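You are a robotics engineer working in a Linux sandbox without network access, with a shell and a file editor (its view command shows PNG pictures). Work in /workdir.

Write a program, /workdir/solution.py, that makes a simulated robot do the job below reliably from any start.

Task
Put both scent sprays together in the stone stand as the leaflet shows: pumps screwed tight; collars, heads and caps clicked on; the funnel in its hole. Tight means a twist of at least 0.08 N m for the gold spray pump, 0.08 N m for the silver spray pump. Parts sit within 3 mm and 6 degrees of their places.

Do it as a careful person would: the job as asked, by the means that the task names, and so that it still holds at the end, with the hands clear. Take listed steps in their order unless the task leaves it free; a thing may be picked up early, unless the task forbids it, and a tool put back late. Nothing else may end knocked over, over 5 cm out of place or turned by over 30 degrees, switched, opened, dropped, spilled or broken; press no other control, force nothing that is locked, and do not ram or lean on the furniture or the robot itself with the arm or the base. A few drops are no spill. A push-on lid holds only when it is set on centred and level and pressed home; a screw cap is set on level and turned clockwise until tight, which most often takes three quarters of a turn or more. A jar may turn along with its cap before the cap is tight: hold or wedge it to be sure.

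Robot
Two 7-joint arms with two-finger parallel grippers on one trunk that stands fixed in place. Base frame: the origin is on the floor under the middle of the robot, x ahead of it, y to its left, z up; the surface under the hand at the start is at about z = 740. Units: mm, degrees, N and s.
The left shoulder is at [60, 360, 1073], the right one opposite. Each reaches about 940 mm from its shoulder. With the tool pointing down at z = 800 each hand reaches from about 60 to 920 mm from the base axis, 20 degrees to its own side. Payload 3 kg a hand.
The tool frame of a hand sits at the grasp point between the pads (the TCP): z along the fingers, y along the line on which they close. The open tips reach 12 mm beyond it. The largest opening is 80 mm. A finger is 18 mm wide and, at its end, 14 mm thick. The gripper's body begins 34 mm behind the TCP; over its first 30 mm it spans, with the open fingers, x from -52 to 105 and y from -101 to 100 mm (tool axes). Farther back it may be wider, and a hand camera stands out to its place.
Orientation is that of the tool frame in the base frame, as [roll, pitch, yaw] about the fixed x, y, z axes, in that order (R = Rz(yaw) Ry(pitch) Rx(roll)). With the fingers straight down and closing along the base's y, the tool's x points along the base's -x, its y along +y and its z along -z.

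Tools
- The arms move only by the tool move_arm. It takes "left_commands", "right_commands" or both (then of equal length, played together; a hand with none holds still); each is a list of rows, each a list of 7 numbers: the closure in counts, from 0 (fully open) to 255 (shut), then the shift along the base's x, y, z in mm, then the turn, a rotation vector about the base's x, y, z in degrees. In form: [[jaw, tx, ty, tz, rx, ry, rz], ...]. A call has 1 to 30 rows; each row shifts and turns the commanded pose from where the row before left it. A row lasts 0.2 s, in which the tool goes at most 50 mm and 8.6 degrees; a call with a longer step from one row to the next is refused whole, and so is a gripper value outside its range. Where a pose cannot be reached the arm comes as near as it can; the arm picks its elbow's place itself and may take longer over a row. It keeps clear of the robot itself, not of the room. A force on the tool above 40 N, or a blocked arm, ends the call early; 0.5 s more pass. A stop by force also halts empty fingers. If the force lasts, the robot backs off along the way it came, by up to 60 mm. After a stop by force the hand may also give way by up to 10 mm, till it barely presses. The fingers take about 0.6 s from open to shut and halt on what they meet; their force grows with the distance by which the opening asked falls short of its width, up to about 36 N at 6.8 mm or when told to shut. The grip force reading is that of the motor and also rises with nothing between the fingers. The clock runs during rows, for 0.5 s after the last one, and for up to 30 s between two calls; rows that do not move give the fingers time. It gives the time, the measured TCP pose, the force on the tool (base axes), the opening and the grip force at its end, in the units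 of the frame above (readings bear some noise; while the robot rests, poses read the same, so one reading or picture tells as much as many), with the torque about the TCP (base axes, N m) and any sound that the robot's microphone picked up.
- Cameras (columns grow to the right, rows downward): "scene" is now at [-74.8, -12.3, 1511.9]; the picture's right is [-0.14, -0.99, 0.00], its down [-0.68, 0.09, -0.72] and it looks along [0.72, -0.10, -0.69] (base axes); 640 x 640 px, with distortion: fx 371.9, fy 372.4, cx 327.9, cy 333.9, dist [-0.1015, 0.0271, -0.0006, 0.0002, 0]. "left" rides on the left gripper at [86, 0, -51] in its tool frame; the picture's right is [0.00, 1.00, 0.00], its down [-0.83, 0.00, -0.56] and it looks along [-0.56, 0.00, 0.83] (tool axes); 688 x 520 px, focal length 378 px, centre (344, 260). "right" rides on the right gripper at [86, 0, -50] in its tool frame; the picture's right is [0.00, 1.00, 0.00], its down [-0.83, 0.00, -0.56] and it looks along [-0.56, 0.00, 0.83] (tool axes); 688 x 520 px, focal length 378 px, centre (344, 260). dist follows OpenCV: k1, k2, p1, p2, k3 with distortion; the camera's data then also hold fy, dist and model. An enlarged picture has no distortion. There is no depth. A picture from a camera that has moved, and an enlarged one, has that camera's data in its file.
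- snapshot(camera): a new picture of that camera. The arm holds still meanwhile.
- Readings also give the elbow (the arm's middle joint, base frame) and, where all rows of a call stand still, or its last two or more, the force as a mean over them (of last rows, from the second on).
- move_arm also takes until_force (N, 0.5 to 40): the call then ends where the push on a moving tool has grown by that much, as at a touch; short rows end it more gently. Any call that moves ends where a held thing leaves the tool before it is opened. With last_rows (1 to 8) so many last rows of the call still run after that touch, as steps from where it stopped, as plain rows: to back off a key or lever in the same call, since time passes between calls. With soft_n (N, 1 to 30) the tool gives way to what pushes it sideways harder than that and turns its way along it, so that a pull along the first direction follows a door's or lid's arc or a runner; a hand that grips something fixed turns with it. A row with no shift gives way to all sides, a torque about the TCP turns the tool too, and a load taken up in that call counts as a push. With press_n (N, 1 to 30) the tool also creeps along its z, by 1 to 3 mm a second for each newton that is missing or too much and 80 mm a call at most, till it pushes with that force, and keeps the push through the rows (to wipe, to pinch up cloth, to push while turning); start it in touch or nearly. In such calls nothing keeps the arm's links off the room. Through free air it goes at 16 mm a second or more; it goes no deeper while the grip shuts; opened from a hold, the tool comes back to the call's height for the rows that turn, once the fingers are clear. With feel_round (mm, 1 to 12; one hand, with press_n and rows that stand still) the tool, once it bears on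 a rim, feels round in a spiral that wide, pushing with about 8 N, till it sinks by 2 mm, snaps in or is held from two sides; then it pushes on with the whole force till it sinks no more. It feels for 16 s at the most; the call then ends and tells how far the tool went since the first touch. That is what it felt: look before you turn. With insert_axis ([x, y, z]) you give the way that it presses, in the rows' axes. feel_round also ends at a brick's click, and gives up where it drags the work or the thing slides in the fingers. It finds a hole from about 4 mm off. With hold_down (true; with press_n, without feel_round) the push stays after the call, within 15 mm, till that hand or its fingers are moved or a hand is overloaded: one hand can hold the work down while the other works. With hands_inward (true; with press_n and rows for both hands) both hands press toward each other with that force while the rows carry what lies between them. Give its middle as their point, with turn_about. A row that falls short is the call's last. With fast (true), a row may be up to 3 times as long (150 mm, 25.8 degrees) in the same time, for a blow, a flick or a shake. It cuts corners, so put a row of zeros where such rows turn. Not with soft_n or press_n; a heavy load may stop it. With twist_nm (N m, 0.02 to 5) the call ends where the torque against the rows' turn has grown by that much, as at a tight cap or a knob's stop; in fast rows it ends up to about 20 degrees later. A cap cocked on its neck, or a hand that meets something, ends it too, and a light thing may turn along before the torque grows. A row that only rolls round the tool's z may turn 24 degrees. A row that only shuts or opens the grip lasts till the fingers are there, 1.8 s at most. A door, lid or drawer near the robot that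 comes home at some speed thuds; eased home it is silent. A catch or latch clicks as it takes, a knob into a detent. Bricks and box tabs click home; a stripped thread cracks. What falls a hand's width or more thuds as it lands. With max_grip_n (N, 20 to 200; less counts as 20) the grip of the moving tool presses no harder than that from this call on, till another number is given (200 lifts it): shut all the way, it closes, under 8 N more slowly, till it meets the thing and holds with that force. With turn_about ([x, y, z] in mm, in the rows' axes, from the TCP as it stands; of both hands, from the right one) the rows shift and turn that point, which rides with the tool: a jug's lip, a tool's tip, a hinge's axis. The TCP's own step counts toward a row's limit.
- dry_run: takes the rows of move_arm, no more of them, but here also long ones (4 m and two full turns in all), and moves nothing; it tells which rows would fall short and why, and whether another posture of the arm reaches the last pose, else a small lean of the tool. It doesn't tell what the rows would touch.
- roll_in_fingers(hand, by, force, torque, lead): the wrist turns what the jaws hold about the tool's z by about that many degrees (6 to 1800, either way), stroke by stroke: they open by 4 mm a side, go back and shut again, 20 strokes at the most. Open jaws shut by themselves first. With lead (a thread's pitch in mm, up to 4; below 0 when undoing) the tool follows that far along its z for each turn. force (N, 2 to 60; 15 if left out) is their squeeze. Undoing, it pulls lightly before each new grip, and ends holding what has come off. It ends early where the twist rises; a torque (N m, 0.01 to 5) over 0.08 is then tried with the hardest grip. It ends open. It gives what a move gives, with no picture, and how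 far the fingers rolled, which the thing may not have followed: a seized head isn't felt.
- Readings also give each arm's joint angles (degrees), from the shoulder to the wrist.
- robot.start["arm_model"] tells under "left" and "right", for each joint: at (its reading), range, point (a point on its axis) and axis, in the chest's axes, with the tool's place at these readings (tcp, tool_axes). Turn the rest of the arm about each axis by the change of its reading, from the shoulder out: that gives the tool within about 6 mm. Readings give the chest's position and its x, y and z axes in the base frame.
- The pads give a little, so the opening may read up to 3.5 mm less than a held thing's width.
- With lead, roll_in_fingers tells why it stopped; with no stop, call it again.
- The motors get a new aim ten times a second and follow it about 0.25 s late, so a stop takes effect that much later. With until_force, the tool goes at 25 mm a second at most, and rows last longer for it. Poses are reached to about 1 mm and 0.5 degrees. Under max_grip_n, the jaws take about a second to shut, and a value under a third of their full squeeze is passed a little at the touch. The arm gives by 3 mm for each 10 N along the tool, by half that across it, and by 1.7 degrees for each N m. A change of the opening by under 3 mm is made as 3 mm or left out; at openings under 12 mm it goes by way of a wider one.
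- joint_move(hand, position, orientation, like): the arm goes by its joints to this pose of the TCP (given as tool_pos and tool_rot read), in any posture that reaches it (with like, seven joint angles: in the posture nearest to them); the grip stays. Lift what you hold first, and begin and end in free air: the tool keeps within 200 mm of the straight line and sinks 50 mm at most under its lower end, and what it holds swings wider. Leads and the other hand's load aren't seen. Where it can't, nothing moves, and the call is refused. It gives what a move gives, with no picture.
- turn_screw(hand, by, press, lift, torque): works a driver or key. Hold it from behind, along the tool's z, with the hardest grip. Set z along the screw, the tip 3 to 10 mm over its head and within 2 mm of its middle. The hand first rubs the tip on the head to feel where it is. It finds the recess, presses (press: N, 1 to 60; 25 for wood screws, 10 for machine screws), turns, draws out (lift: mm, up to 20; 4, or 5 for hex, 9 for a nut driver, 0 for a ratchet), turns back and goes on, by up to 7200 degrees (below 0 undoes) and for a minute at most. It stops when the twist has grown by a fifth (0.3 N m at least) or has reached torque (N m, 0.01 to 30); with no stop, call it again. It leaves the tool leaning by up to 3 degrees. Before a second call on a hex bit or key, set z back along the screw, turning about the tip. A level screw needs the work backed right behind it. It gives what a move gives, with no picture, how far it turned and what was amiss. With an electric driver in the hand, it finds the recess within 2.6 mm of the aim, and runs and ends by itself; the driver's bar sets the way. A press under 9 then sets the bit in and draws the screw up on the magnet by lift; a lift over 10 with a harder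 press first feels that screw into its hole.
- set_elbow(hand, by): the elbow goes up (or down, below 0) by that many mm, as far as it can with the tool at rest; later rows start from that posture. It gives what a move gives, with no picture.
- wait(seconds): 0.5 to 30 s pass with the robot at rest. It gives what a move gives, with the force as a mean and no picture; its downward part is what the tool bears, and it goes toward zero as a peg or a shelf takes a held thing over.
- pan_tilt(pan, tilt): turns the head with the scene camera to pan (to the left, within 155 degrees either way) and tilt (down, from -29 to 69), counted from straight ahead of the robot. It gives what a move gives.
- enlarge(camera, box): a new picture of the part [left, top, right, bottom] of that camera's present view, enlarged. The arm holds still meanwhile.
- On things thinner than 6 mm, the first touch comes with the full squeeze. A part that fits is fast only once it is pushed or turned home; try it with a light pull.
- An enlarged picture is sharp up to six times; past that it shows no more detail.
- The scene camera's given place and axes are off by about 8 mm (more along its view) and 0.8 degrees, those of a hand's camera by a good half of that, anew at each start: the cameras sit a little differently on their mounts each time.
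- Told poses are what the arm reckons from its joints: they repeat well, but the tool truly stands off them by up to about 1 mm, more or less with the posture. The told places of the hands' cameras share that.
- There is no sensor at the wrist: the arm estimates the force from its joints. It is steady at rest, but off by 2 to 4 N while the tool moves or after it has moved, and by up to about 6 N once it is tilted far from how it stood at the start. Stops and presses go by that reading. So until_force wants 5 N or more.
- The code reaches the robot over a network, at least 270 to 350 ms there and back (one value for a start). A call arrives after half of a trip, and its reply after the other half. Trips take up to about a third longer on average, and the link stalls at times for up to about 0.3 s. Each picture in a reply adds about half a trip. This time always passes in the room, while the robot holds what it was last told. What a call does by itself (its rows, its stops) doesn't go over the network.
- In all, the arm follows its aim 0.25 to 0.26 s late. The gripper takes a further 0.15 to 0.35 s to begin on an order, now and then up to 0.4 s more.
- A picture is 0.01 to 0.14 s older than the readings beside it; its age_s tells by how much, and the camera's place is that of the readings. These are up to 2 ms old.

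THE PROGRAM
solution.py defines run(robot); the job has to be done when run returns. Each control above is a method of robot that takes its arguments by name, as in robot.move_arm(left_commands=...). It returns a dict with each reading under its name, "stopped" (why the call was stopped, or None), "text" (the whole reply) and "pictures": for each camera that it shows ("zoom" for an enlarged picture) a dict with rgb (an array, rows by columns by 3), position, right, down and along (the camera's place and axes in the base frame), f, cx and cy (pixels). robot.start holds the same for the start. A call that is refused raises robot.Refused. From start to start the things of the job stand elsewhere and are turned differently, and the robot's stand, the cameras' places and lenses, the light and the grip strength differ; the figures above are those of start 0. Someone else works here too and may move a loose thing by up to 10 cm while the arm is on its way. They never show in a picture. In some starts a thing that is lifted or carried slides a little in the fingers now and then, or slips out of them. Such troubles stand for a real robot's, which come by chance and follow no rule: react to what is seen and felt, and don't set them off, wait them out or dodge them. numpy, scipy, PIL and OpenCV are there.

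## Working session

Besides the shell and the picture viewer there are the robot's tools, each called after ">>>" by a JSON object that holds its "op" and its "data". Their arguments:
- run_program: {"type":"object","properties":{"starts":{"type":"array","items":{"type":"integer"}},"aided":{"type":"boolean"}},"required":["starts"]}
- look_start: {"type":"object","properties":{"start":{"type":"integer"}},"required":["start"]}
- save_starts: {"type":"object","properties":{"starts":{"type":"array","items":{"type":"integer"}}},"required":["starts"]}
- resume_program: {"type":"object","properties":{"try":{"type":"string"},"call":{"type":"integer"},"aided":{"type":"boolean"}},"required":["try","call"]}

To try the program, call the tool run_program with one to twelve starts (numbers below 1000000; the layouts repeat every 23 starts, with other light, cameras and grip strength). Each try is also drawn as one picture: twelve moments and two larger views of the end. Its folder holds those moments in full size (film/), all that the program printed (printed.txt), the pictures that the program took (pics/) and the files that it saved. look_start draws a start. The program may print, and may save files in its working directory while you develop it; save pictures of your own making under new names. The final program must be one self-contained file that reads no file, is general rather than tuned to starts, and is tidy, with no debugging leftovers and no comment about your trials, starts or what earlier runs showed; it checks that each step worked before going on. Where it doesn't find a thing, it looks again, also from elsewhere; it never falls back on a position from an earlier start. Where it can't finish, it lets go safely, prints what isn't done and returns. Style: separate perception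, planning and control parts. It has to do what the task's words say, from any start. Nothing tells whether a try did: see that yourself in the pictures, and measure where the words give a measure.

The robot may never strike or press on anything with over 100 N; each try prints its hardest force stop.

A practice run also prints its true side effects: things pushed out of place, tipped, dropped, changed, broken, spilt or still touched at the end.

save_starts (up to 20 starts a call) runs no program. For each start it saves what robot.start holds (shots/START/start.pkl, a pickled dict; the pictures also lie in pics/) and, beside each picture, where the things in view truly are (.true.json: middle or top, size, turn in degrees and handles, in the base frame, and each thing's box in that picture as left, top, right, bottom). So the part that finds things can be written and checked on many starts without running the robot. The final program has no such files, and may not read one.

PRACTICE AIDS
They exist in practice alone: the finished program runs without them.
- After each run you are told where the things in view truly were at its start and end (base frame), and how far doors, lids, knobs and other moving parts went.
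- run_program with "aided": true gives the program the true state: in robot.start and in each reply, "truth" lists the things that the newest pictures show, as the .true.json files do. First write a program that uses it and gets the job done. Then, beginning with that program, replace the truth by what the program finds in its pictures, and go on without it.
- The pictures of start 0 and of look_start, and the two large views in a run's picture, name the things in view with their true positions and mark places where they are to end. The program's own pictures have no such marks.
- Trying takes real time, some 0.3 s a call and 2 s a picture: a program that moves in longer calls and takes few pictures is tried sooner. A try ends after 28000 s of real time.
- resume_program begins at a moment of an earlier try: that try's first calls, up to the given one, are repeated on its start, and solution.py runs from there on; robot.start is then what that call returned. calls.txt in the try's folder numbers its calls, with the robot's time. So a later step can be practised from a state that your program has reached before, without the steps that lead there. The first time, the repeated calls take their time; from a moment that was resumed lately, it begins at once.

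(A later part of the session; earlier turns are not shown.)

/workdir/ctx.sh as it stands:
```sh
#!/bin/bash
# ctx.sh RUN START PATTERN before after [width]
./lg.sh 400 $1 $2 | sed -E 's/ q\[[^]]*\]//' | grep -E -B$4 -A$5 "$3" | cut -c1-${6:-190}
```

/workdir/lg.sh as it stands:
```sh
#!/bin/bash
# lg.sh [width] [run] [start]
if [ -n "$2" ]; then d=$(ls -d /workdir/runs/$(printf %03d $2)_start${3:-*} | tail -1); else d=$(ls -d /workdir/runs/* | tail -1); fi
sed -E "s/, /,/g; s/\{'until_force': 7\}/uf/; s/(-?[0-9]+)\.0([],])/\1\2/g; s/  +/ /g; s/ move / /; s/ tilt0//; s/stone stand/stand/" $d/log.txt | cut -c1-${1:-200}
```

>>> {"op": "run_program", "data": {"starts": [100,106,108,109,110,111]}}

```text
start 100: the program ran to its end; ended at 892 s after 510 calls; force stops 0; side effects: none; picture: runs/047_start100/film.png
truly, at the start (base frame, mm): stone stand middle [711.0, 71.0, 753.0], turned 171.0 degrees; pink flacon middle [596.0, 232.0, 777.0], turned 72.0 degrees; blue flacon middle [733.0, 296.0, 777.0], turned 102.0 degrees; little funnel middle [735.0, -225.0, 800.0], turned -90.0 degrees; gold spray pump middle [518.0, 71.0, 751.0], turned -146.0 degrees; gold collar middle [438.0, 232.0, 747.0], turned 109.0 degrees; gold spray head middle [518.0, 284.0, 748.0], turned 38.0 degrees; red flacon cap middle [626.0, -237.0, 758.0], turned 92.0 degrees; silver spray pump middle [567.0, -45.0, 751.0], turned -103.0 degrees; silver collar middle [790.0, 233.0, 747.0], turned -36.0 degrees; silver spray head middle [738.0, 164.0, 748.0], turned -110.0 degrees; blue flacon cap middle [780.0, -71.0, 758.0], turned -5.0 degrees
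truly, at the end (base frame, mm): stone stand middle [712.0, 71.0, 753.0], turned 170.0 degrees; pink flacon middle [763.0, 62.0, 785.0], turned 170.0 degrees; blue flacon middle [694.0, 73.0, 785.0], turned 172.0 degrees; little funnel middle [643.0, 82.0, 768.0], turned -76.0 degrees; gold spray pump middle [763.0, 62.0, 798.0], turned -91.0 degrees; gold collar middle [763.0, 62.0, 818.0], turned -11.0 degrees; gold spray head middle [763.0, 62.0, 835.0], turned 132.0 degrees; red flacon cap middle [763.0, 62.0, 833.0], turned 138.0 degrees; silver spray pump middle [694.0, 73.0, 798.0], turned -29.0 degrees; silver collar middle [694.0, 73.0, 818.0], turned -67.0 degrees; silver spray head middle [694.0, 73.0, 835.0], turned -124.0 degrees; blue flacon cap middle [694.0, 73.0, 833.0], turned 27.0 degrees
red cap: it isn't between the fingers
Both sprays are put together.

start 106: the program ran to its end; ended at 1978 s after 1187 calls; force stops 0; side effects: none; picture: runs/047_start106/film.png
truly, at the start (base frame, mm): stone stand middle [633.0, 63.0, 753.0], turned -171.0 degrees; pink flacon middle [684.0, 333.0, 777.0], turned 98.0 degrees; blue flacon middle [910.0, 430.0, 777.0], turned 28.0 degrees; little funnel middle [785.0, -125.0, 800.0], turned -90.0 degrees; gold spray pump middle [808.0, 265.0, 751.0], turned 52.0 degrees; gold collar middle [592.0, 262.0, 747.0], turned -132.0 degrees; gold spray head middle [533.0, 268.0, 748.0], turned -129.0 degrees; red flacon cap middle [496.0, -14.0, 758.0], turned -73.0 degrees; silver spray pump middle [653.0, -75.0, 751.0], turned 93.0 degrees; silver collar middle [476.0, 356.0, 747.0], turned -125.0 degrees; silver spray head middle [688.0, -121.0, 748.0], turned -89.0 degrees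; blue flacon cap middle [706.0, -40.0, 758.0], turned 48.0 degrees
truly, at the end (base frame, mm): stone stand middle [633.0, 63.0, 753.0], turned -171.0 degrees; pink flacon middle [684.0, 71.0, 785.0], turned 100.0 degrees; blue flacon middle [615.0, 60.0, 785.0], turned 9.0 degrees; little funnel middle [785.0, -125.0, 800.0], turned -90.0 degrees; gold spray pump middle [684.0, 71.0, 798.0], turned -89.0 degrees; gold collar middle [684.0, 71.0, 819.0], turned -150.0 degrees; gold spray head middle [533.0, 268.0, 748.0], turned -129.0 degrees; red flacon cap middle [496.0, -14.0, 758.0], turned -73.0 degrees; silver spray pump middle [615.0, 60.0, 798.0], turned 29.0 degrees; silver collar middle [476.0, 356.0, 747.0], turned -125.0 degrees; silver spray head middle [688.0, -121.0, 748.0], turned -89.0 degrees; blue flacon cap middle [706.0, -40.0, 758.0], turned 48.0 degrees
gold collar: it slipped out of the fingers
gold collar: the gold collar isn't where it was
a place to look at is out of reach
gold collar: it isn't found
gold collar: the gold collar isn't where it was
a place to look at is out of reach
gold collar: it isn't found
a place to look at is out of reach
gold collar: it isn't found
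a place to look at is out of reach
gold collar: it isn't found
gold collar: the gold collar isn't where it was
gold collar: the gold collar isn't where it was
a place to look at is out of reach
gold collar: it isn't found
gold collar: the gold collar isn't where it was
a place to look at is out of reach
a place to look at is out of reach
gold collar: it isn't found
gold collar: the gold collar isn't where it was
Not done: gold collar, silver collar, gold head, silver head, red cap, blue cap, funnel

start 108: the program ran to its end; ended at 862 s after 479 calls; force stops 0; side effects: none; picture: runs/047_start108/film.png
truly, at the start (base frame, mm): stone stand middle [708.0, -32.0, 753.0], turned 174.0 degrees; pink flacon middle [656.0, 360.0, 777.0], turned -153.0 degrees; blue flacon middle [617.0, 65.0, 777.0], turned -83.0 degrees; little funnel middle [735.0, -225.0, 800.0], turned -90.0 degrees; gold spray pump middle [706.0, 174.0, 751.0], turned 70.0 degrees; gold collar middle [758.0, 267.0, 747.0], turned -22.0 degrees; gold spray head middle [649.0, 198.0, 748.0], turned 99.0 degrees; red flacon cap middle [674.0, -214.0, 758.0], turned -26.0 degrees; silver spray pump middle [509.0, -157.0, 751.0], turned -33.0 degrees; silver collar middle [771.0, 57.0, 747.0], turned 114.0 degrees; silver spray head middle [540.0, 130.0, 748.0], turned 42.0 degrees; blue flacon cap middle [552.0, -70.0, 758.0], turned -136.0 degrees; scent spray leaflet middle [950.0, 110.0, 873.0], turned -96.0 degrees
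truly, at the end (base frame, mm): stone stand middle [708.0, -32.0, 753.0], turned 174.0 degrees; pink flacon middle [760.0, -37.0, 785.0], turned 174.0 degrees; blue flacon middle [691.0, -30.0, 785.0], turned -7.0 degrees; little funnel middle [639.0, -24.0, 768.0], turned -77.0 degrees; gold spray pump middle [760.0, -37.0, 798.0], turned -89.0 degrees; gold collar middle [760.0, -37.0, 818.0], turned 11.0 degrees; gold spray head middle [760.0, -37.0, 835.0], turned 126.0 degrees; red flacon cap middle [760.0, -37.0, 833.0], turned -11.0 degrees; silver spray pump middle [691.0, -30.0, 798.0], turned -45.0 degrees; silver collar middle [691.0, -30.0, 818.0], turned 114.0 degrees; silver spray head middle [691.0, -30.0, 835.0], turned 42.0 degrees; blue flacon cap middle [691.0, -30.0, 833.0], turned -150.0 degrees
Both sprays are put together.

start 109: the program ran to its end; ended at 922 s after 490 calls; force stops 0; side effects: none; picture: runs/047_start109/film.png
truly, at the start (base frame, mm): stone stand middle [730.0, 135.0, 753.0], turned 86.0 degrees; pink flacon middle [707.0, 368.0, 777.0], turned 179.0 degrees; blue flacon middle [784.0, 279.0, 777.0], turned -27.0 degrees; little funnel middle [785.0, -175.0, 800.0], turned -90.0 degrees; gold spray pump middle [546.0, 87.0, 751.0], turned -163.0 degrees; gold collar middle [605.0, 443.0, 747.0], turned 155.0 degrees; gold spray head middle [593.0, 304.0, 748.0], turned -117.0 degrees; red flacon cap middle [585.0, -144.0, 758.0], turned -165.0 degrees; silver spray pump middle [627.0, -214.0, 751.0], turned 4.0 degrees; silver collar middle [852.0, 305.0, 747.0], turned -165.0 degrees; silver spray head middle [829.0, 207.0, 748.0], turned 176.0 degrees; blue flacon cap middle [648.0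, -32.0, 758.0], turned -22.0 degrees
truly, at the end (base frame, mm): stone stand middle [730.0, 135.0, 753.0], turned 86.0 degrees; pink flacon middle [727.0, 83.0, 785.0], turned 176.0 degrees; blue flacon middle [732.0, 153.0, 785.0], turned -94.0 degrees; little funnel middle [736.0, 205.0, 768.0], turned -135.0 degrees; red flacon cap middle [727.0, 83.0, 833.0], turned -150.0 degrees; silver collar middle [732.0, 153.0, 818.0], turned 150.0 degrees; blue flacon cap middle [732.0, 153.0, 833.0], turned -7.0 degrees
Both sprays are put together.

start 110: the program ran to its end; ended at 967 s after 532 calls; force stops 0; side effects: none; picture: runs/047_start110/film.png
truly, at the start (base frame, mm): stone stand middle [670.0, 48.0, 753.0], turned 93.0 degrees; pink flacon middle [810.0, 129.0, 777.0], turned 169.0 degrees; blue flacon middle [794.0, 218.0, 777.0], turned 44.0 degrees; little funnel middle [785.0, -275.0, 800.0], turned -90.0 degrees; gold spray pump middle [651.0, -148.0, 751.0], turned -59.0 degrees; gold collar middle [631.0, 198.0, 747.0], turned -176.0 degrees; gold spray head middle [643.0, -268.0, 748.0], turned -46.0 degrees; red flacon cap middle [582.0, -3.0, 758.0], turned 125.0 degrees; silver spray pump middle [892.0, -191.0, 751.0], turned 179.0 degrees; silver collar middle [572.0, 249.0, 747.0], turned -97.0 degrees; silver spray head middle [695.0, 239.0, 748.0], turned 139.0 degrees; blue flacon cap middle [824.0, -84.0, 758.0], turned -47.0 degrees; scent spray leaflet middle [1003.0, 80.0, 873.0], turned -92.0 degrees
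truly, at the end (base frame, mm): stone stand middle [671.0, 48.0, 753.0], turned 93.0 degrees; pink flacon middle [673.0, -3.0, 785.0], turned -177.0 degrees; blue flacon middle [671.0, 66.0, 785.0], turned 3.0 degrees; little funnel middle [668.0, 118.0, 768.0], turned -94.0 degrees; gold spray pump middle [673.0, -3.0, 798.0], turned 104.0 degrees; gold collar middle [673.0, -3.0, 818.0], turned 168.0 degrees; gold spray head middle [673.0, -3.0, 835.0], turned -31.0 degrees; red flacon cap middle [673.0, -3.0, 833.0], turned 64.0 degrees; silver spray pump middle [671.0, 66.0, 798.0], turned -76.0 degrees; silver collar middle [671.0, 66.0, 818.0], turned -114.0 degrees; silver spray head middle [671.0, 66.0, 835.0], turned 123.0 degrees; blue flacon cap middle [671.0, 66.0, 833.0], turned -17.0 degrees
pink flacon: it slipped out of the fingers
Both sprays are put together.

start 111: the program ran to its end; ended at 1127 s after 609 calls; force stops 0; side effects: none; picture: runs/047_start111/film.png
truly, at the start (base frame, mm): stone stand middle [511.0, 151.0, 753.0], turned 170.0 degrees; pink flacon middle [696.0, -67.0, 777.0], turned 145.0 degrees; blue flacon middle [770.0, 100.0, 777.0], turned 70.0 degrees; little funnel middle [735.0, -275.0, 800.0], turned -90.0 degrees; gold spray pump middle [497.0, -117.0, 751.0], turned -2.0 degrees; gold collar middle [508.0, -46.0, 747.0], turned -4.0 degrees; gold spray head middle [545.0, -252.0, 748.0], turned -82.0 degrees; red flacon cap middle [663.0, 3.0, 758.0], turned -66.0 degrees; silver spray pump middle [641.0, -255.0, 751.0], turned 169.0 degrees; silver collar middle [826.0, 367.0, 747.0], turned 95.0 degrees; silver spray head middle [599.0, 321.0, 748.0], turned 93.0 degrees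; blue flacon cap middle [617.0, -67.0, 758.0], turned 106.0 degrees; scent spray leaflet middle [962.0, 91.0, 873.0], turned -93.0 degrees
truly, at the end (base frame, mm): stone stand middle [511.0, 151.0, 753.0], turned 170.0 degrees; pink flacon middle [563.0, 142.0, 785.0], turned 170.0 degrees; blue flacon middle [493.0, 154.0, 785.0], turned 171.0 degrees; little funnel middle [442.0, 163.0, 768.0], turned -59.0 degrees; gold collar middle [563.0, 142.0, 818.0], turned -18.0 degrees; red flacon cap middle [563.0, 142.0, 833.0], turned -66.0 degrees; silver spray pump middle [493.0, 154.0, 798.0], turned -29.0 degrees; silver collar middle [493.0, 154.0, 818.0], turned 17.0 degrees; silver spray head middle [493.0, 154.0, 835.0], turned 87.0 degrees; blue flacon cap middle [493.0, 154.0, 833.0], turned 107.0 degrees
blue flacon: it slipped out of the fingers
gold pump: its seat isn't where it was
Both sprays are put together.
```

```bash
cd /workdir; n=$(grep -n "slipped out" runs/047_start106/log.txt | head -1 | cut -d: -f1); sed -n "$((n-14)),$((n+1))p" runs/047_start106/log.txt | sed 's/ q\[[^]]*\]//' | cut -c1-190; sed -n "$n,\$p" runs/047_start106/log.txt | grep -v "^  \[" | grep -v "\-[56][0-9][0-9]\.[0-9], 7" | cut -c1-185 | head -48; echo; ./ctx.sh 47 111 "seat isn't where" 8 1 190
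```

```text
 taken o[ 0.29 -0.   19.31] 
== deliver left gold collar
plan gold collar: left seat slant 0.0 o[ 0.29 -0.   19.31] c0.0 start None end [683.7  71.  829.4 -75.    0.    0. ] 
  [633] move l 8x j255 [0.0, 0.0, 110.5, 0.0, 0.0, 0.0]  -> [592.2, 261.9, 870.1] F[-1.2, 0.1, -1.1] w25.8  
  [635] move l 6x j255 [91.5, -190.9, -0.1, -0.1, 0.2, -15.0]  -> [683.2, 70.5, 869.4] F[-0.7, -1.6, -1.2] w25.2  
 track stone stand v83 s0.66 moved 0.68 [632.5, 63.6, 740.4] lean 0.0 hd -170.5  
 held gold collar v84 s0.66 True o[ 0.11  0.03 24.23] slant -0.5 spin 0.0  
plan gold collar: left seat slant -0.5 o[ 0.11  0.03 24.23] c0.0 start None end [683.8  71.8 834.6 -75.   -0.5   0. ] 
  [638] move l 1x j255 [0.0, 0.0, 5.9, 0.0, 0.0, 0.0]  -> [683.6, 70.4, 876.3] F[0.4, -0.4, -1.9] w25.2  
  [639] move l 1x j255 [0.2, 1.4, -1.0, 0.5, 0.1, 0.2]  -> [684.2, 71.6, 874.4] F[-2.2, -0.5, -1.9] w25.2  
 track stone stand v85 s0.67 moved 0.63 [632.1, 63.2, 740.1] lean 0.0 hd -170.6  
 held gold collar v86 s0.78 True o[-0.08  0.05 24.36] slant -0.6 spin 0.0  
== line_up left gold collar -75.0 28 1.0
  [642] move l 3x j255 [-0.8, -0.1, -11.9, -0.0, -0.0, 0.2] {'until_force': 7} -> [682.9, 72.1, 862.9] F[-0.7, -1.6, -1.6] w0.0 STOP  the held thing left the tool 
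PRINT gold collar: it slipped out of the fingers
  [643] move l 1x j255 [0, 0, 0, 0, 0, 0]  -> [682.9, 72.2, 863.0] F[-0.8, -1.9, -1.5] w0.0  
PRINT gold collar: it slipped out of the fingers
== approach gold collar 
plan gold collar: right seat slant 60.0 o[13.87  0.   14.47] c1.9 start [ 832.6 -509.2  756.9   93.1  -48.7    0. ] end [678.   73.1 829.4 -15.   60.    0. ] (1.3s)
PRINT gold collar: the gold collar isn't where it was
 recog v116 ['gold collar'] a960 -> 0.02 gold collar [906.3, -465.6, 757.6] lean 106.9 hd -60.5  
== search_for gold collar
PRINT a place to look at is out of reach
 any v129 funnel at [ 784. -124.  813.] -> 0.90 [784.2, -125.0, 779.4] lean 1.7 hd -1.4 hub [ 785. -125.  810.]  (6.5s)
 any v129 gold collar at [ 784. -124.  813.] -> 0.46 [787.6, -124.8, 802.6] lean 25.6 hd -172.1 hub [ 785. -125.  809.]  (3.9s)
PRINT gold collar: it isn't found
== approach gold collar 
plan gold collar: right seat slant 60.0 o[13.87  0.   14.47] c1.9 start [ 790.8 -510.8  756.9   92.   -48.8    0. ] end [678.   73.1 829.4 -15.   60.    0. ] (1.3s)
plan gold collar: right away slant -30.0 o[0. 0. 3.] c0.0 start [ 859.9 -527.9  758.1  105.   -30.     0. ] end [ 520.4 -158.6  758.3   75.   -30.     0. ] (3.8s)
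PRINT gold collar: the gold collar isn't where it was
== search_for gold collar
 GONE gold collar v165 
 recog v170 ['gold collar', 'gold head'] a312 -> 0.72 gold head [531.3, 267.1, 739.8] lean 0.0 hd -0.2  
PRINT a place to look at is out of reach
 any v186 funnel at [ 785. -125.  810.] -> 0.88 [784.4, -126.0, 780.6] lean 1.8 hd -1.3 hub [ 785. -126.  812.]  (6.2s)
 any v186 gold collar at [ 785. -125.  810.] -> 0.46 [786.6, -124.8, 805.9] lean 23.9 hd -141.9 hub [ 784. -127.  812.]  (3.7s)
 any v188 silver head at [ 688. -121.  749.] -> 0.62 [688.1, -120.9, 738.2] lean 0.2 hd 1.1 hub [ 688. -121.  747.]  (6.2s)
 any v188 gold collar at [ 688. -121.  749.] -> 0.00 [698.7, -120.6, 746.3] lean 82.0 hd -135.0 hub [ 694. -126.  747.]  (3.4s)
PRINT gold collar: it isn't found
 recog v202 ['gold collar'] a1095 -> 0.04 gold collar [930.0, -497.8, 755.0] lean 180.0 hd 180.0  
== search_for gold collar
PRINT a place to look at is out of reach
 any v216 funnel at [ 785. -126.  812.] -> 0.91 [784.7, -125.4, 780.5] lean 1.2 hd -1.7 hub [ 785. -125.  811.]  (6.2s)
 any v216 gold collar at [ 785. -126.  812.] -> 0.47 [786.4, -124.5, 805.5] lean 26.0 hd -144.8 hub [ 784. -126.  812.]  (3.9s)
 any v218 silver head at [ 688. -121.  747.] -> 0.62 [688.1, -120.9, 738.3] lean 1.9 hd 1.0 hub [ 688. -121.  747.]  (6.3s)
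 any v218 gold collar at [ 688. -121.  747.] -> 0.00 [688.9, -125.1, 734.3] lean 12.7 hd 103.4 hub [ 688. -124.  741.]  (3.8s)
PRINT gold collar: it isn't found
== search_for gold collar
PRINT a place to look at is out of reach
 any v245 gold collar at [ 608. -469.  848.] -> 0.00 [608.6, -461.4, 878.9] lean 127.0 hd -156.2 hub [ 604. -464.  875.]  (3.7s)
 any v247 funnel at [ 785. -125.  811.] -> 0.91 [784.7, -125.8, 780.7] lean 1.7 hd -1.6 hub [ 785. -125.  812.]  (5.9s)
 any v247 gold collar at [ 785. -125.  811.] -> 0.46 [786.4, -124.8, 805.8] lean 25.4 hd -147.4 hub [ 784. -126.  812.]  (3.4s)
 any v249 silver head at [ 688. -121.  747.] -> 0.63 [687.8, -121.3, 737.7] lean 2.6 hd 0.4 hub [ 688. -121.  747.]  (5.7s)
 any v249 gold collar at [ 688. -121.  747.] -> 0.00 [689.9, -123.9, 729.8] lean 15.7 hd 102.8 hub [ 689. -122.  737.]  (3.2s)
 any v251 blue cap at [706. -40. 761.] -> 0.80 [706.4, -40.4, 739.0] lean 0.4 hd 1.7 hub [706. -40. 760.]  (3.2s)
 any v251 gold collar at [706. -40. 761.] -> 0.00 [707.6, -40.7, 765.4] lean 23.6 hd -179.6 hub [705. -41. 772.]  (3.6s)
PRINT gold collar: it isn't found
 recog v265 ['gold collar'] a1331 -> 0.02 gold collar [893.1, -465.3, 757.5] lean 106.9 hd -60.4  
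== search_for gold collar
 recog v284 ['gold head'] a314 -> 0.74 gold head [531.6, 267.2, 739.8] lean 0.0 hd 1.3  
== approach gold collar 
plan gold collar: right seat slant 60.0 o[13.87  0.   14.47] c1.9 start [ 838.3 -509.6  756.9   91.5  -48.8    0. ] end [678.   73.1 829.4 -15.   60.    0. ] (1.4s)
PRINT gold collar: the gold collar isn't where it was
== approach gold collar 

 [246] l 20x j255 [89.3,252.9,0.3,63.1,46.3,-102.7] -> [562.8,134.5,899.6] F[0.3,0.8,0.8] w20.0 
 track stand v52 s0.63 moved 0.3 [511.5,150.3,739.8] lean 0.0 hd 169.8 
 held gold pump v53 s0.78 True o[-50.12 -0.59 34.78] slant -60.2 spin 0.0 
== line_up left gold pump -105.0 64 1.0
 [249] l 4x j255 [-0.9,1.4,-13.4,1.1,-0.1,0.1] uf -> [562.7,135.5,885.5] F[0.4,1.8,1.2] w20.0 
 held gold pump v54 s0.76 True o[-50.23 -0.55 34.74] slant -60.3 spin 0.0 
 seat v54 s0.00 [0.63 0. 0. 0. ] False goal [562.47 141.02 760.6 ] miss [ 0.69 -0.17 64.06] lean 1.0 
 [251] l 1x j255 [0,0,9.9,0,0,0] -> [561.8,136,895.4] F[1.7,2.1,1.7] w20.0 
PRINT gold pump: its seat isn't where it was
 [252] l 1x j255 [0,0,0,0,0,0] -> [561.8,135.7,895.5] F[1.5,1.8,1.6] w20.0 
```

```bash
cd /workdir && wc -l src/* && cat src/50_job*
```

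```text
    24 src/00_head.py
   240 src/10_shapes.py
   170 src/15_things.py
   235 src/20_fit.py
   207 src/25_find.py
   168 src/27_camera.py
   452 src/30_plan.py
   120 src/40_arm.py
   418 src/50_job.py
  2034 total
# =============================================================================
# 5. The job
# =============================================================================

TIGHT = 0.2     # N m: well over the 0.08 that is asked for
PITCH = 2.0
LIGHT_GRIP, FIRM_GRIP = 20, 60
LOOKOUTS = np.array([[540, 190, 1040, 0, 8, 0], [430, 150, 1040, 0, -8, 0], [660, 330, 1040, -10, 0, 0],
                     [520, 380, 1000, 20, -5, 0], [620, 40, 1040, -40, 0, 0], [400, 60, 1000, -50, -15, 0],
                     [640, 420, 960, -70, 10, 0]], float)


class Job:
    def __init__(self, robot):
        self.world = World()
        self.arms = [Arm(robot, side) for side in ("left", "right")]
        self.cameras = {arm: Camera(arm, self.world) for arm in self.arms}
        self.planner = Planner(self.world, self.arms)
        self.setbacks = dict.fromkeys(self.world.parts, 0)      # since each part was last searched for
        self.searches = dict.fromkeys(self.world.parts, 0)
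        self.aim = None     # the arm at work and the pose that it is going for

    # ---- getting about

    def travel(self, arm, goal):
        """Takes a hand over the goal, and as far down to it as is free. The other hand makes way."""
        for other in self.arms:
            if other is not arm:
                self.park(other)
        self.fly(arm, goal)

    def park(self, arm):
        if math.dist(arm.spec[:3], arm.reach.rest[:3]) > 20:
            self.fly(arm, arm.reach.rest)
        if arm.twisted:
            arm.untangle()

    def fly(self, arm, goal):
        part = self.held_by(arm)
        load = apply(part.offset, part.shape.corners) if part else None
        way = self.planner.route(arm, arm.spec, goal, part, load)
        if not arm.can_follow(way):
            arm.untangle()
            way = self.planner.route(arm, arm.spec, goal, part, load)
        if way[0][2] > arm.spec[2] + 3:
            arm.rise(way[0][2] - arm.spec[2], 15)
        if not part:
            arm.jaw = 0
        arm.move(way[1])

    def held_by(self, arm):
        return next((part for part in self.world.parts if part.carrier is arm), None)

    # ---- looking

    def prepare(self):
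        """Calibrates both cameras on their fingers and takes a first look."""
        for arm, camera in self.cameras.items():
            for lookout in LOOKOUTS[1:4]:
                if camera.calibrate():
                    break
                arm.move(arm.reach.on_side(lookout))
            camera.overview()

    def survey(self):
        """Looks over the table, from one place after another, till nothing is missing."""
        lost = [item.last_pose for item in self.world.items if not item.known and item.last_pose is not None]
        views = [(arm, arm.reach.on_side(lookout)) for lookout in LOOKOUTS for arm in self.arms]
        self.world.glimpses.clear()
        if lost:
            views.sort(key=lambda view: math.dist(view[1][:2] + (60, 0), lost[0][:2, 3]))
        for arm, lookout in views:
            if all(item.known for item in self.world.items):
                return
            if not any(self.held_by(other) for other in self.arms if other is not arm):
                try:
                    self.travel(arm, lookout)
                except (Setback, arm.robot.Refused) as trouble:
                    print(trouble)
                self.cameras[arm].scan(self.cameras[arm].overview())

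    def look_for(self, arm, item):
        """Finds a thing anew from where the hand is, and looks again till it keeps its place."""
        camera = self.cameras[arm]
        for again in range(4):
            if again or not item.in_heap:
                item.lose()
                camera.scan(camera.view())
            if not item.known:
                break
            for _ in range(2):
                moved = camera.track(item)
                if moved is not None and moved < 1.5:
                    return
        raise Setback(f"the {item.name} isn't where it was")

    def inspect(self, arm, part):
        """Looks whether a part is on its seat, and how high."""
        camera = self.cameras[arm]
        view = camera.view_of_seat(part)
        camera.track_seat(part, view)
        if not camera.measure_seated(part, view) or not part.is_on_seat():
            part.lose()
            self.world.stand.lose()
            raise Setback("it isn't on its seat")

    def examine(self, arm, part):
        if part.carrier is part.base:
            self.inspect(arm, part)
        else:
            self.look_for(arm, part)

    def look_from_above(self, part):
        arm, lookout, _ = self.planner.lookouts_at((*part.hub[:2], part.top + 50))
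        self.travel(arm, lookout)
        self.examine(arm, part)

    def look_into(self, point, colour):
        """Looks at a place closely and from two sides."""
        arm, *lookouts = self.planner.lookouts_at(point + 90 * UP)
        views = []
        for lookout in lookouts:
            self.travel(arm, lookout)
            views.append(self.cameras[arm].view_of([point], 70))
        self.cameras[arm].sort_out(views, colour, point)

    def search_for(self, part):
        """Looks for a part in heaps, more of them each time, then on its seat, where its colour may not show."""
        self.searches[part] += 1
        if self.searches[part] % 3 == 2:    # it may have been mistaken for another part, or another one for it
            self.world.forget(part.colour)
            self.survey()
            if part.known:
                return
        places = hiding_places(self.world, part)[:3 + self.searches[part]]
        part.lose()
        for point in places:
            if self.attempt(self.look_into, point, part.colour) and part.known:
                return
        if part.last_pose is None or math.dist(part.last_pose[:2, 3], part.goal[:2, 3]) > 80:
            raise Setback("it isn't found")
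        part.put(part.goal, part.base)
        self.look_from_above(part)

    # ---- the steps for one part

    def approach(self, part, aims):
        """Takes a hand over a part and looks at it, till the plan fits what is seen. Gives that plan, or None."""
        for again in range(4):
            move = self.planner.plan(part, aims)
            if move is None and not again:      # it may have been misjudged from afar
                self.look_from_above(part)
                move = self.planner.plan(part, aims)
            if move is None:
                return None
            self.aim = move.arm, move.start
            self.travel(move.arm, raised(move.start, part.top + 45 - move.start[2]))
            expected = move.grip_pose(part)
            self.examine(move.arm, part)
            change = difference(move.grip_pose(part), expected)
            if np.linalg.norm(change[:3]) < 6 and np.abs(change[3:]).max() < 5:
                return move
        raise Setback("it keeps lying otherwise than planned")

    def take(self, part, move):
        """Grips a part as planned."""
        arm, camera, seated = move.arm, self.cameras[move.arm], part.carrier is part.base
        arm.open_to(move.grip.width + Planner.SPREAD)
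        arm.move(raised(move.grip_pose(part), part.top + 22 - move.grip_pose(part)[2]), step=20)
        for _ in range(3):
            touched = arm.feel_to(move.grip_pose(part))
            if touched and arm.spec[2] > move.grip_pose(part)[2] + 2:
                raise Setback("the fingers met something on the way down")
            if not seated and camera.can_see(part) and camera.track(part) is None:
                part.lose()
                raise Setback("it isn't between the fingers")
            miss = move.grip_pose(part) - arm.spec
            if np.linalg.norm(miss[:3]) < 1.2 or touched:
                break
        arm.open_to(0)
        narrowest = 0.6 * move.grip.width if move.grip.rough else move.grip.width - 4
        slack = abs(move.start[5]) / 9
        if not narrowest - slack < arm.opening < move.grip.width + 1.5 + slack:
            part.lose()
            raise Setback(f"the fingers shut to {arm.opening} mm, not on the part")
        # The pads have centred the part and tipped it by the hand's bank.
        offset = inverse(hand_pose(unbanked(arm.spec))) @ part.pose
        offset[1, 3] -= apply(offset, part.kind.hub * UP)[1]
        part.put(arm.pose @ offset, arm)
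        arm.sounds.clear()

    def deliver(self, arm, part):
        """Carries a held part over its seat, if this hand can put it there. Gives the hand's yaw, or None."""
        camera = self.cameras[arm]
        for _ in range(3):
            move = self.planner.plan(part, ["seat"]) if part.base.known else None
            if move is None:
                return None
            self.travel(arm, raised(move.end, part.kind.free + 14))
            self.aim = arm, move.end
            view, goal, offset = camera.view(), part.goal, part.offset
            if camera.track(self.world.stand, view) is None:
                self.world.stand.lose()
                self.survey()
            elif not camera.measure_held(part, camera.view_of(apply(part.pose, part.shape.corners), 14)):
                return None
            elif (math.dist(goal[:3, 3], part.goal[:3, 3]) < 5 and math.dist(offset[:3, 3], part.offset[:3, 3]) < 3
                  and np.linalg.norm(turn_between(offset, part.offset)) < 5):
                return move.end[3] + move.grip.spin
        return None

    def line_up(self, arm, part, yaw, height, tolerance):
        """Holds a part over its seat, correcting by pictures that show both."""
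        camera, touches = self.cameras[arm], 0
        for _ in range(5):
            spec = Grip.of_held(part, arm.opening).specs(facing_near(part.kind, part.goal, yaw))[0]
            if arm.feel_to(raised(spec, height)):
                arm.rise(4)
                touches += 1
            if touches == 2:
                raise Setback("it catches on something on the way down")
            view = camera.view_of_seat(part)
            # Once a pump's tube is in the flacon, a picture tells little of how it leans.
            half_hidden = part.kind.fastening == "screw" and part.off_seat()[1] < part.kind.free
            if not (half_hidden and camera.measure_held(part, view, 1) or camera.measure_held(part, view)):
                raise Setback("it can't be made out between the fingers")
            if not camera.track_seat(part, view.with_moved(part)):
                arm.rise(max(part.kind.free + 14 - part.off_seat()[1], 1))
                part.base.lose()
                self.world.stand.lose()
                raise Setback("its seat isn't where it was")
            beside, above, lean = part.off_seat()
            if beside < tolerance and abs(above - height) < 1.5 and lean < 1.5:
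                return

    def insert(self, arm, part, yaw):
        """Lowers a part onto its seat and clicks it on, if it is of that kind."""
        kind = part.kind
        for _ in range(4):
            if part.off_seat()[1] > kind.free > kind.entry:
                self.line_up(arm, part, yaw, kind.free + 4, 1.0)
            self.line_up(arm, part, yaw, kind.entry + 3, 0.45)
            arm.lower(part.off_seat()[1] + 1.5, 1.5)
            self.push_home(arm, part)
            # What is part way on may be wedged: pulling it back could lift the flacon out.
            if arm.heard("snap") or part.is_engaged():
                return
            arm.rise((kind.free if kind.fastening == "screw" else kind.entry) + 4 - part.off_seat()[1], 4)
        raise Setback("it doesn't go in")

    def push_home(self, arm, part):
        """Pushes a held part lightly and feels round, as long as it sinks. Once it is in, it may be clicked on."""
        if part.off_seat()[1] > part.kind.loose:
            arm.press(8, rows=5)
        before = np.inf
        while part.kind.loose < part.off_seat()[1] < before - 1:
            before = part.off_seat()[1]
            arm.press(10, feel_round=2.5)
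        if part.kind.fastening == "click" and part.off_seat()[1] < part.kind.loose:
            for force in (18, 24, 30):
                arm.press(force)
                if arm.heard("snap") or not part.is_engaged():
                    break
            arm.press(2, rows=5)

    def tighten(self, arm, part):
        """Screws a part down. Tells whether it is tight.

        The twist reading is rough, so a stop counts only near where the thread should end.
        """
        if part.locked:     # it stuck too high before: it is cocked on the neck
            arm.screw(-240, -PITCH, FIRM_GRIP, TIGHT)
        left, stops = 360 * (part.off_seat()[1] / PITCH + 0.5), 0
        for _ in range(14):
            rolled, stopped = arm.screw(round(max(left - 150, 90)), PITCH if left > 240 else 0.2,
                                        LIGHT_GRIP if left > 450 else FIRM_GRIP, TIGHT)
            left -= rolled
            stops += stopped and left < 450
            if stops >= (3 if left > 0 else 2) or left < -450:    # a weak grip only slips at the thread's end
                return True
        return False

    def let_go(self, arm, part, base=None):
        """Opens the fingers and lifts the hand off. Shutting them then tells whether the part clung to one."""
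        part.put(part.pose, base)
        width, lift = arm.opening + Planner.LET_GO + 1, max(part.top + 20 - arm.pose[2, 3], 10)
        for wider in (0, 4, 8):
            arm.open_to(width + wider)
            arm.rise(lift, 8)
            arm.open_to(0)
            if arm.opening < 5:
                break
            arm.lower(lift, 3)
        arm.open_to(width)

    def set_down(self, arm, part, spec=None):
        """Puts a held part down at a free place."""
        if spec is None:
            self.survey()
            move = self.planner.plan(part, ["stopover"]) if part.base.known else None
            places = self.planner.relief(part).free_places(1) or [part.hub[:2]]
            spec = move.end if move else unbanked(arm.spec) + (*(places[0] - part.hub[:2]), 0, 0, 0, 0)
        self.travel(arm, spec)
        arm.lower(part.bottom - TABLE + 1.5, 3)
        self.let_go(arm, part)

    def move_aside(self, part):
        move = self.approach(part, (*ASIDE, "out"))
        if move is None:
            raise Setback("there is no room for the hand")
        self.take(part, move)
        self.set_down(move.arm, part, move.end)

    def make_room(self, part):
        """For a part in a nook: moves its neighbour aside, lifts it out askew, or draws it out with the fingertips."""
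        neighbour = self.planner.hindrance(part)
        if neighbour or self.planner.plan(part, ["out"]):
            return self.move_aside(neighbour or part)
        move = self.planner.drag(part)
        if move is None:
            raise Setback("there is no room for the hand")
        arm = move.arm
        self.aim = arm, move.start
        self.travel(arm, raised(move.start, 30))
        arm.open_to(0)
        arm.lower(arm.spec[2] - move.start[2] + 4, 4)
        part.lose()
        arm.move(arm.spec + move.end - move.start, step=5)
        arm.rise(30)

    def advance(self, part):
        """Takes a part one move nearer to being fastened on its seat."""
        if not part.base.known:
            raise Setback("its seat isn't found")
        if not part.known or part.carrier is None and self.setbacks[part] >= 2:
            self.setbacks[part] = 0
            return self.search_for(part)
        move = self.approach(part, ANYWHERE)
        if move is None:
            return self.make_room(part)
        arm, was_seated = move.arm, part.carrier is part.base
        self.take(part, move)
        if move.aim != "seat":
            return self.set_down(arm, part, move.end)
        if was_seated:
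            self.push_home(arm, part)
            part.locked = part.kind.fastening != "screw" or self.tighten(arm, part)
        else:
            yaw = self.deliver(arm, part)
            if yaw is None:
                return self.set_down(arm, part)
            self.insert(arm, part, yaw)
            part.locked = part.kind.fastening == "rest" or arm.heard("snap")
        self.let_go(arm, part, part.base)
        self.inspect(arm, part)
        _, above, lean = part.off_seat()
        if part.locked and above < part.kind.home and lean < 4:
            part.fastened, part.offset = True, pose(part.seat)

    def recover(self):
        """Gets both hands empty, both arms into a good posture, and looks for what is missing."""
        for arm in self.arms:
            part = self.held_by(arm)
            if part:
                arm.open_to(0)
                if arm.opening < 5:
                    part.lose()
                elif part.base.known and part.is_on_seat():
                    self.let_go(arm, part, part.base)
                else:
                    self.set_down(arm, part)
            elif arm.jaw == 255:
                arm.open_to(arm.opening + Planner.SPREAD)
            if arm.twisted:
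                self.park(arm)
        self.survey()

    def attempt(self, step, *arguments):
        """Runs a step and tells whether it went well. If not, the pose that was being tried is shunned."""
        self.aim = None
        try:
            step(*arguments)
            return True
        except Exception as trouble:    # whatever went wrong, the hands have to be emptied safely next
            print(*[item.name + ":" for item in arguments if isinstance(item, Item)], trouble)
            if self.aim:
                self.planner.shunned[self.aim[0]].append(self.aim[1])
            return False

    def undone(self):
        return [part for part in self.world.parts if not (part.fastened and part.known)]

    def clear_the_way(self):
        """Fetches out the parts that the growing sprays would shut in."""
        for part in self.planner.boxed_in():
            any(self.attempt(self.recover) and part.known and self.attempt(self.move_aside, part) for _ in range(3))

    def run(self):
        for step in (self.prepare, self.recover, self.clear_the_way):
            self.attempt(step)
        tries = dict.fromkeys(self.world.parts, 0)
        while max(tries.values()) < 14:
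            ready = self.attempt(self.recover)
            if not self.undone():
                break
            part = self.undone()[0]
            tries[part] += 1
            if ready and not self.attempt(self.advance, part):
                self.setbacks[part] += 1
        any(self.attempt(self.recover) for _ in range(3))
        for arm in self.arms:
            self.attempt(self.park, arm)
        undone = [part.name for part in self.undone()]
        print("Not done: " + ", ".join(undone) if undone else "Both sprays are put together.")


def run(robot):
    Job(robot).run()
```

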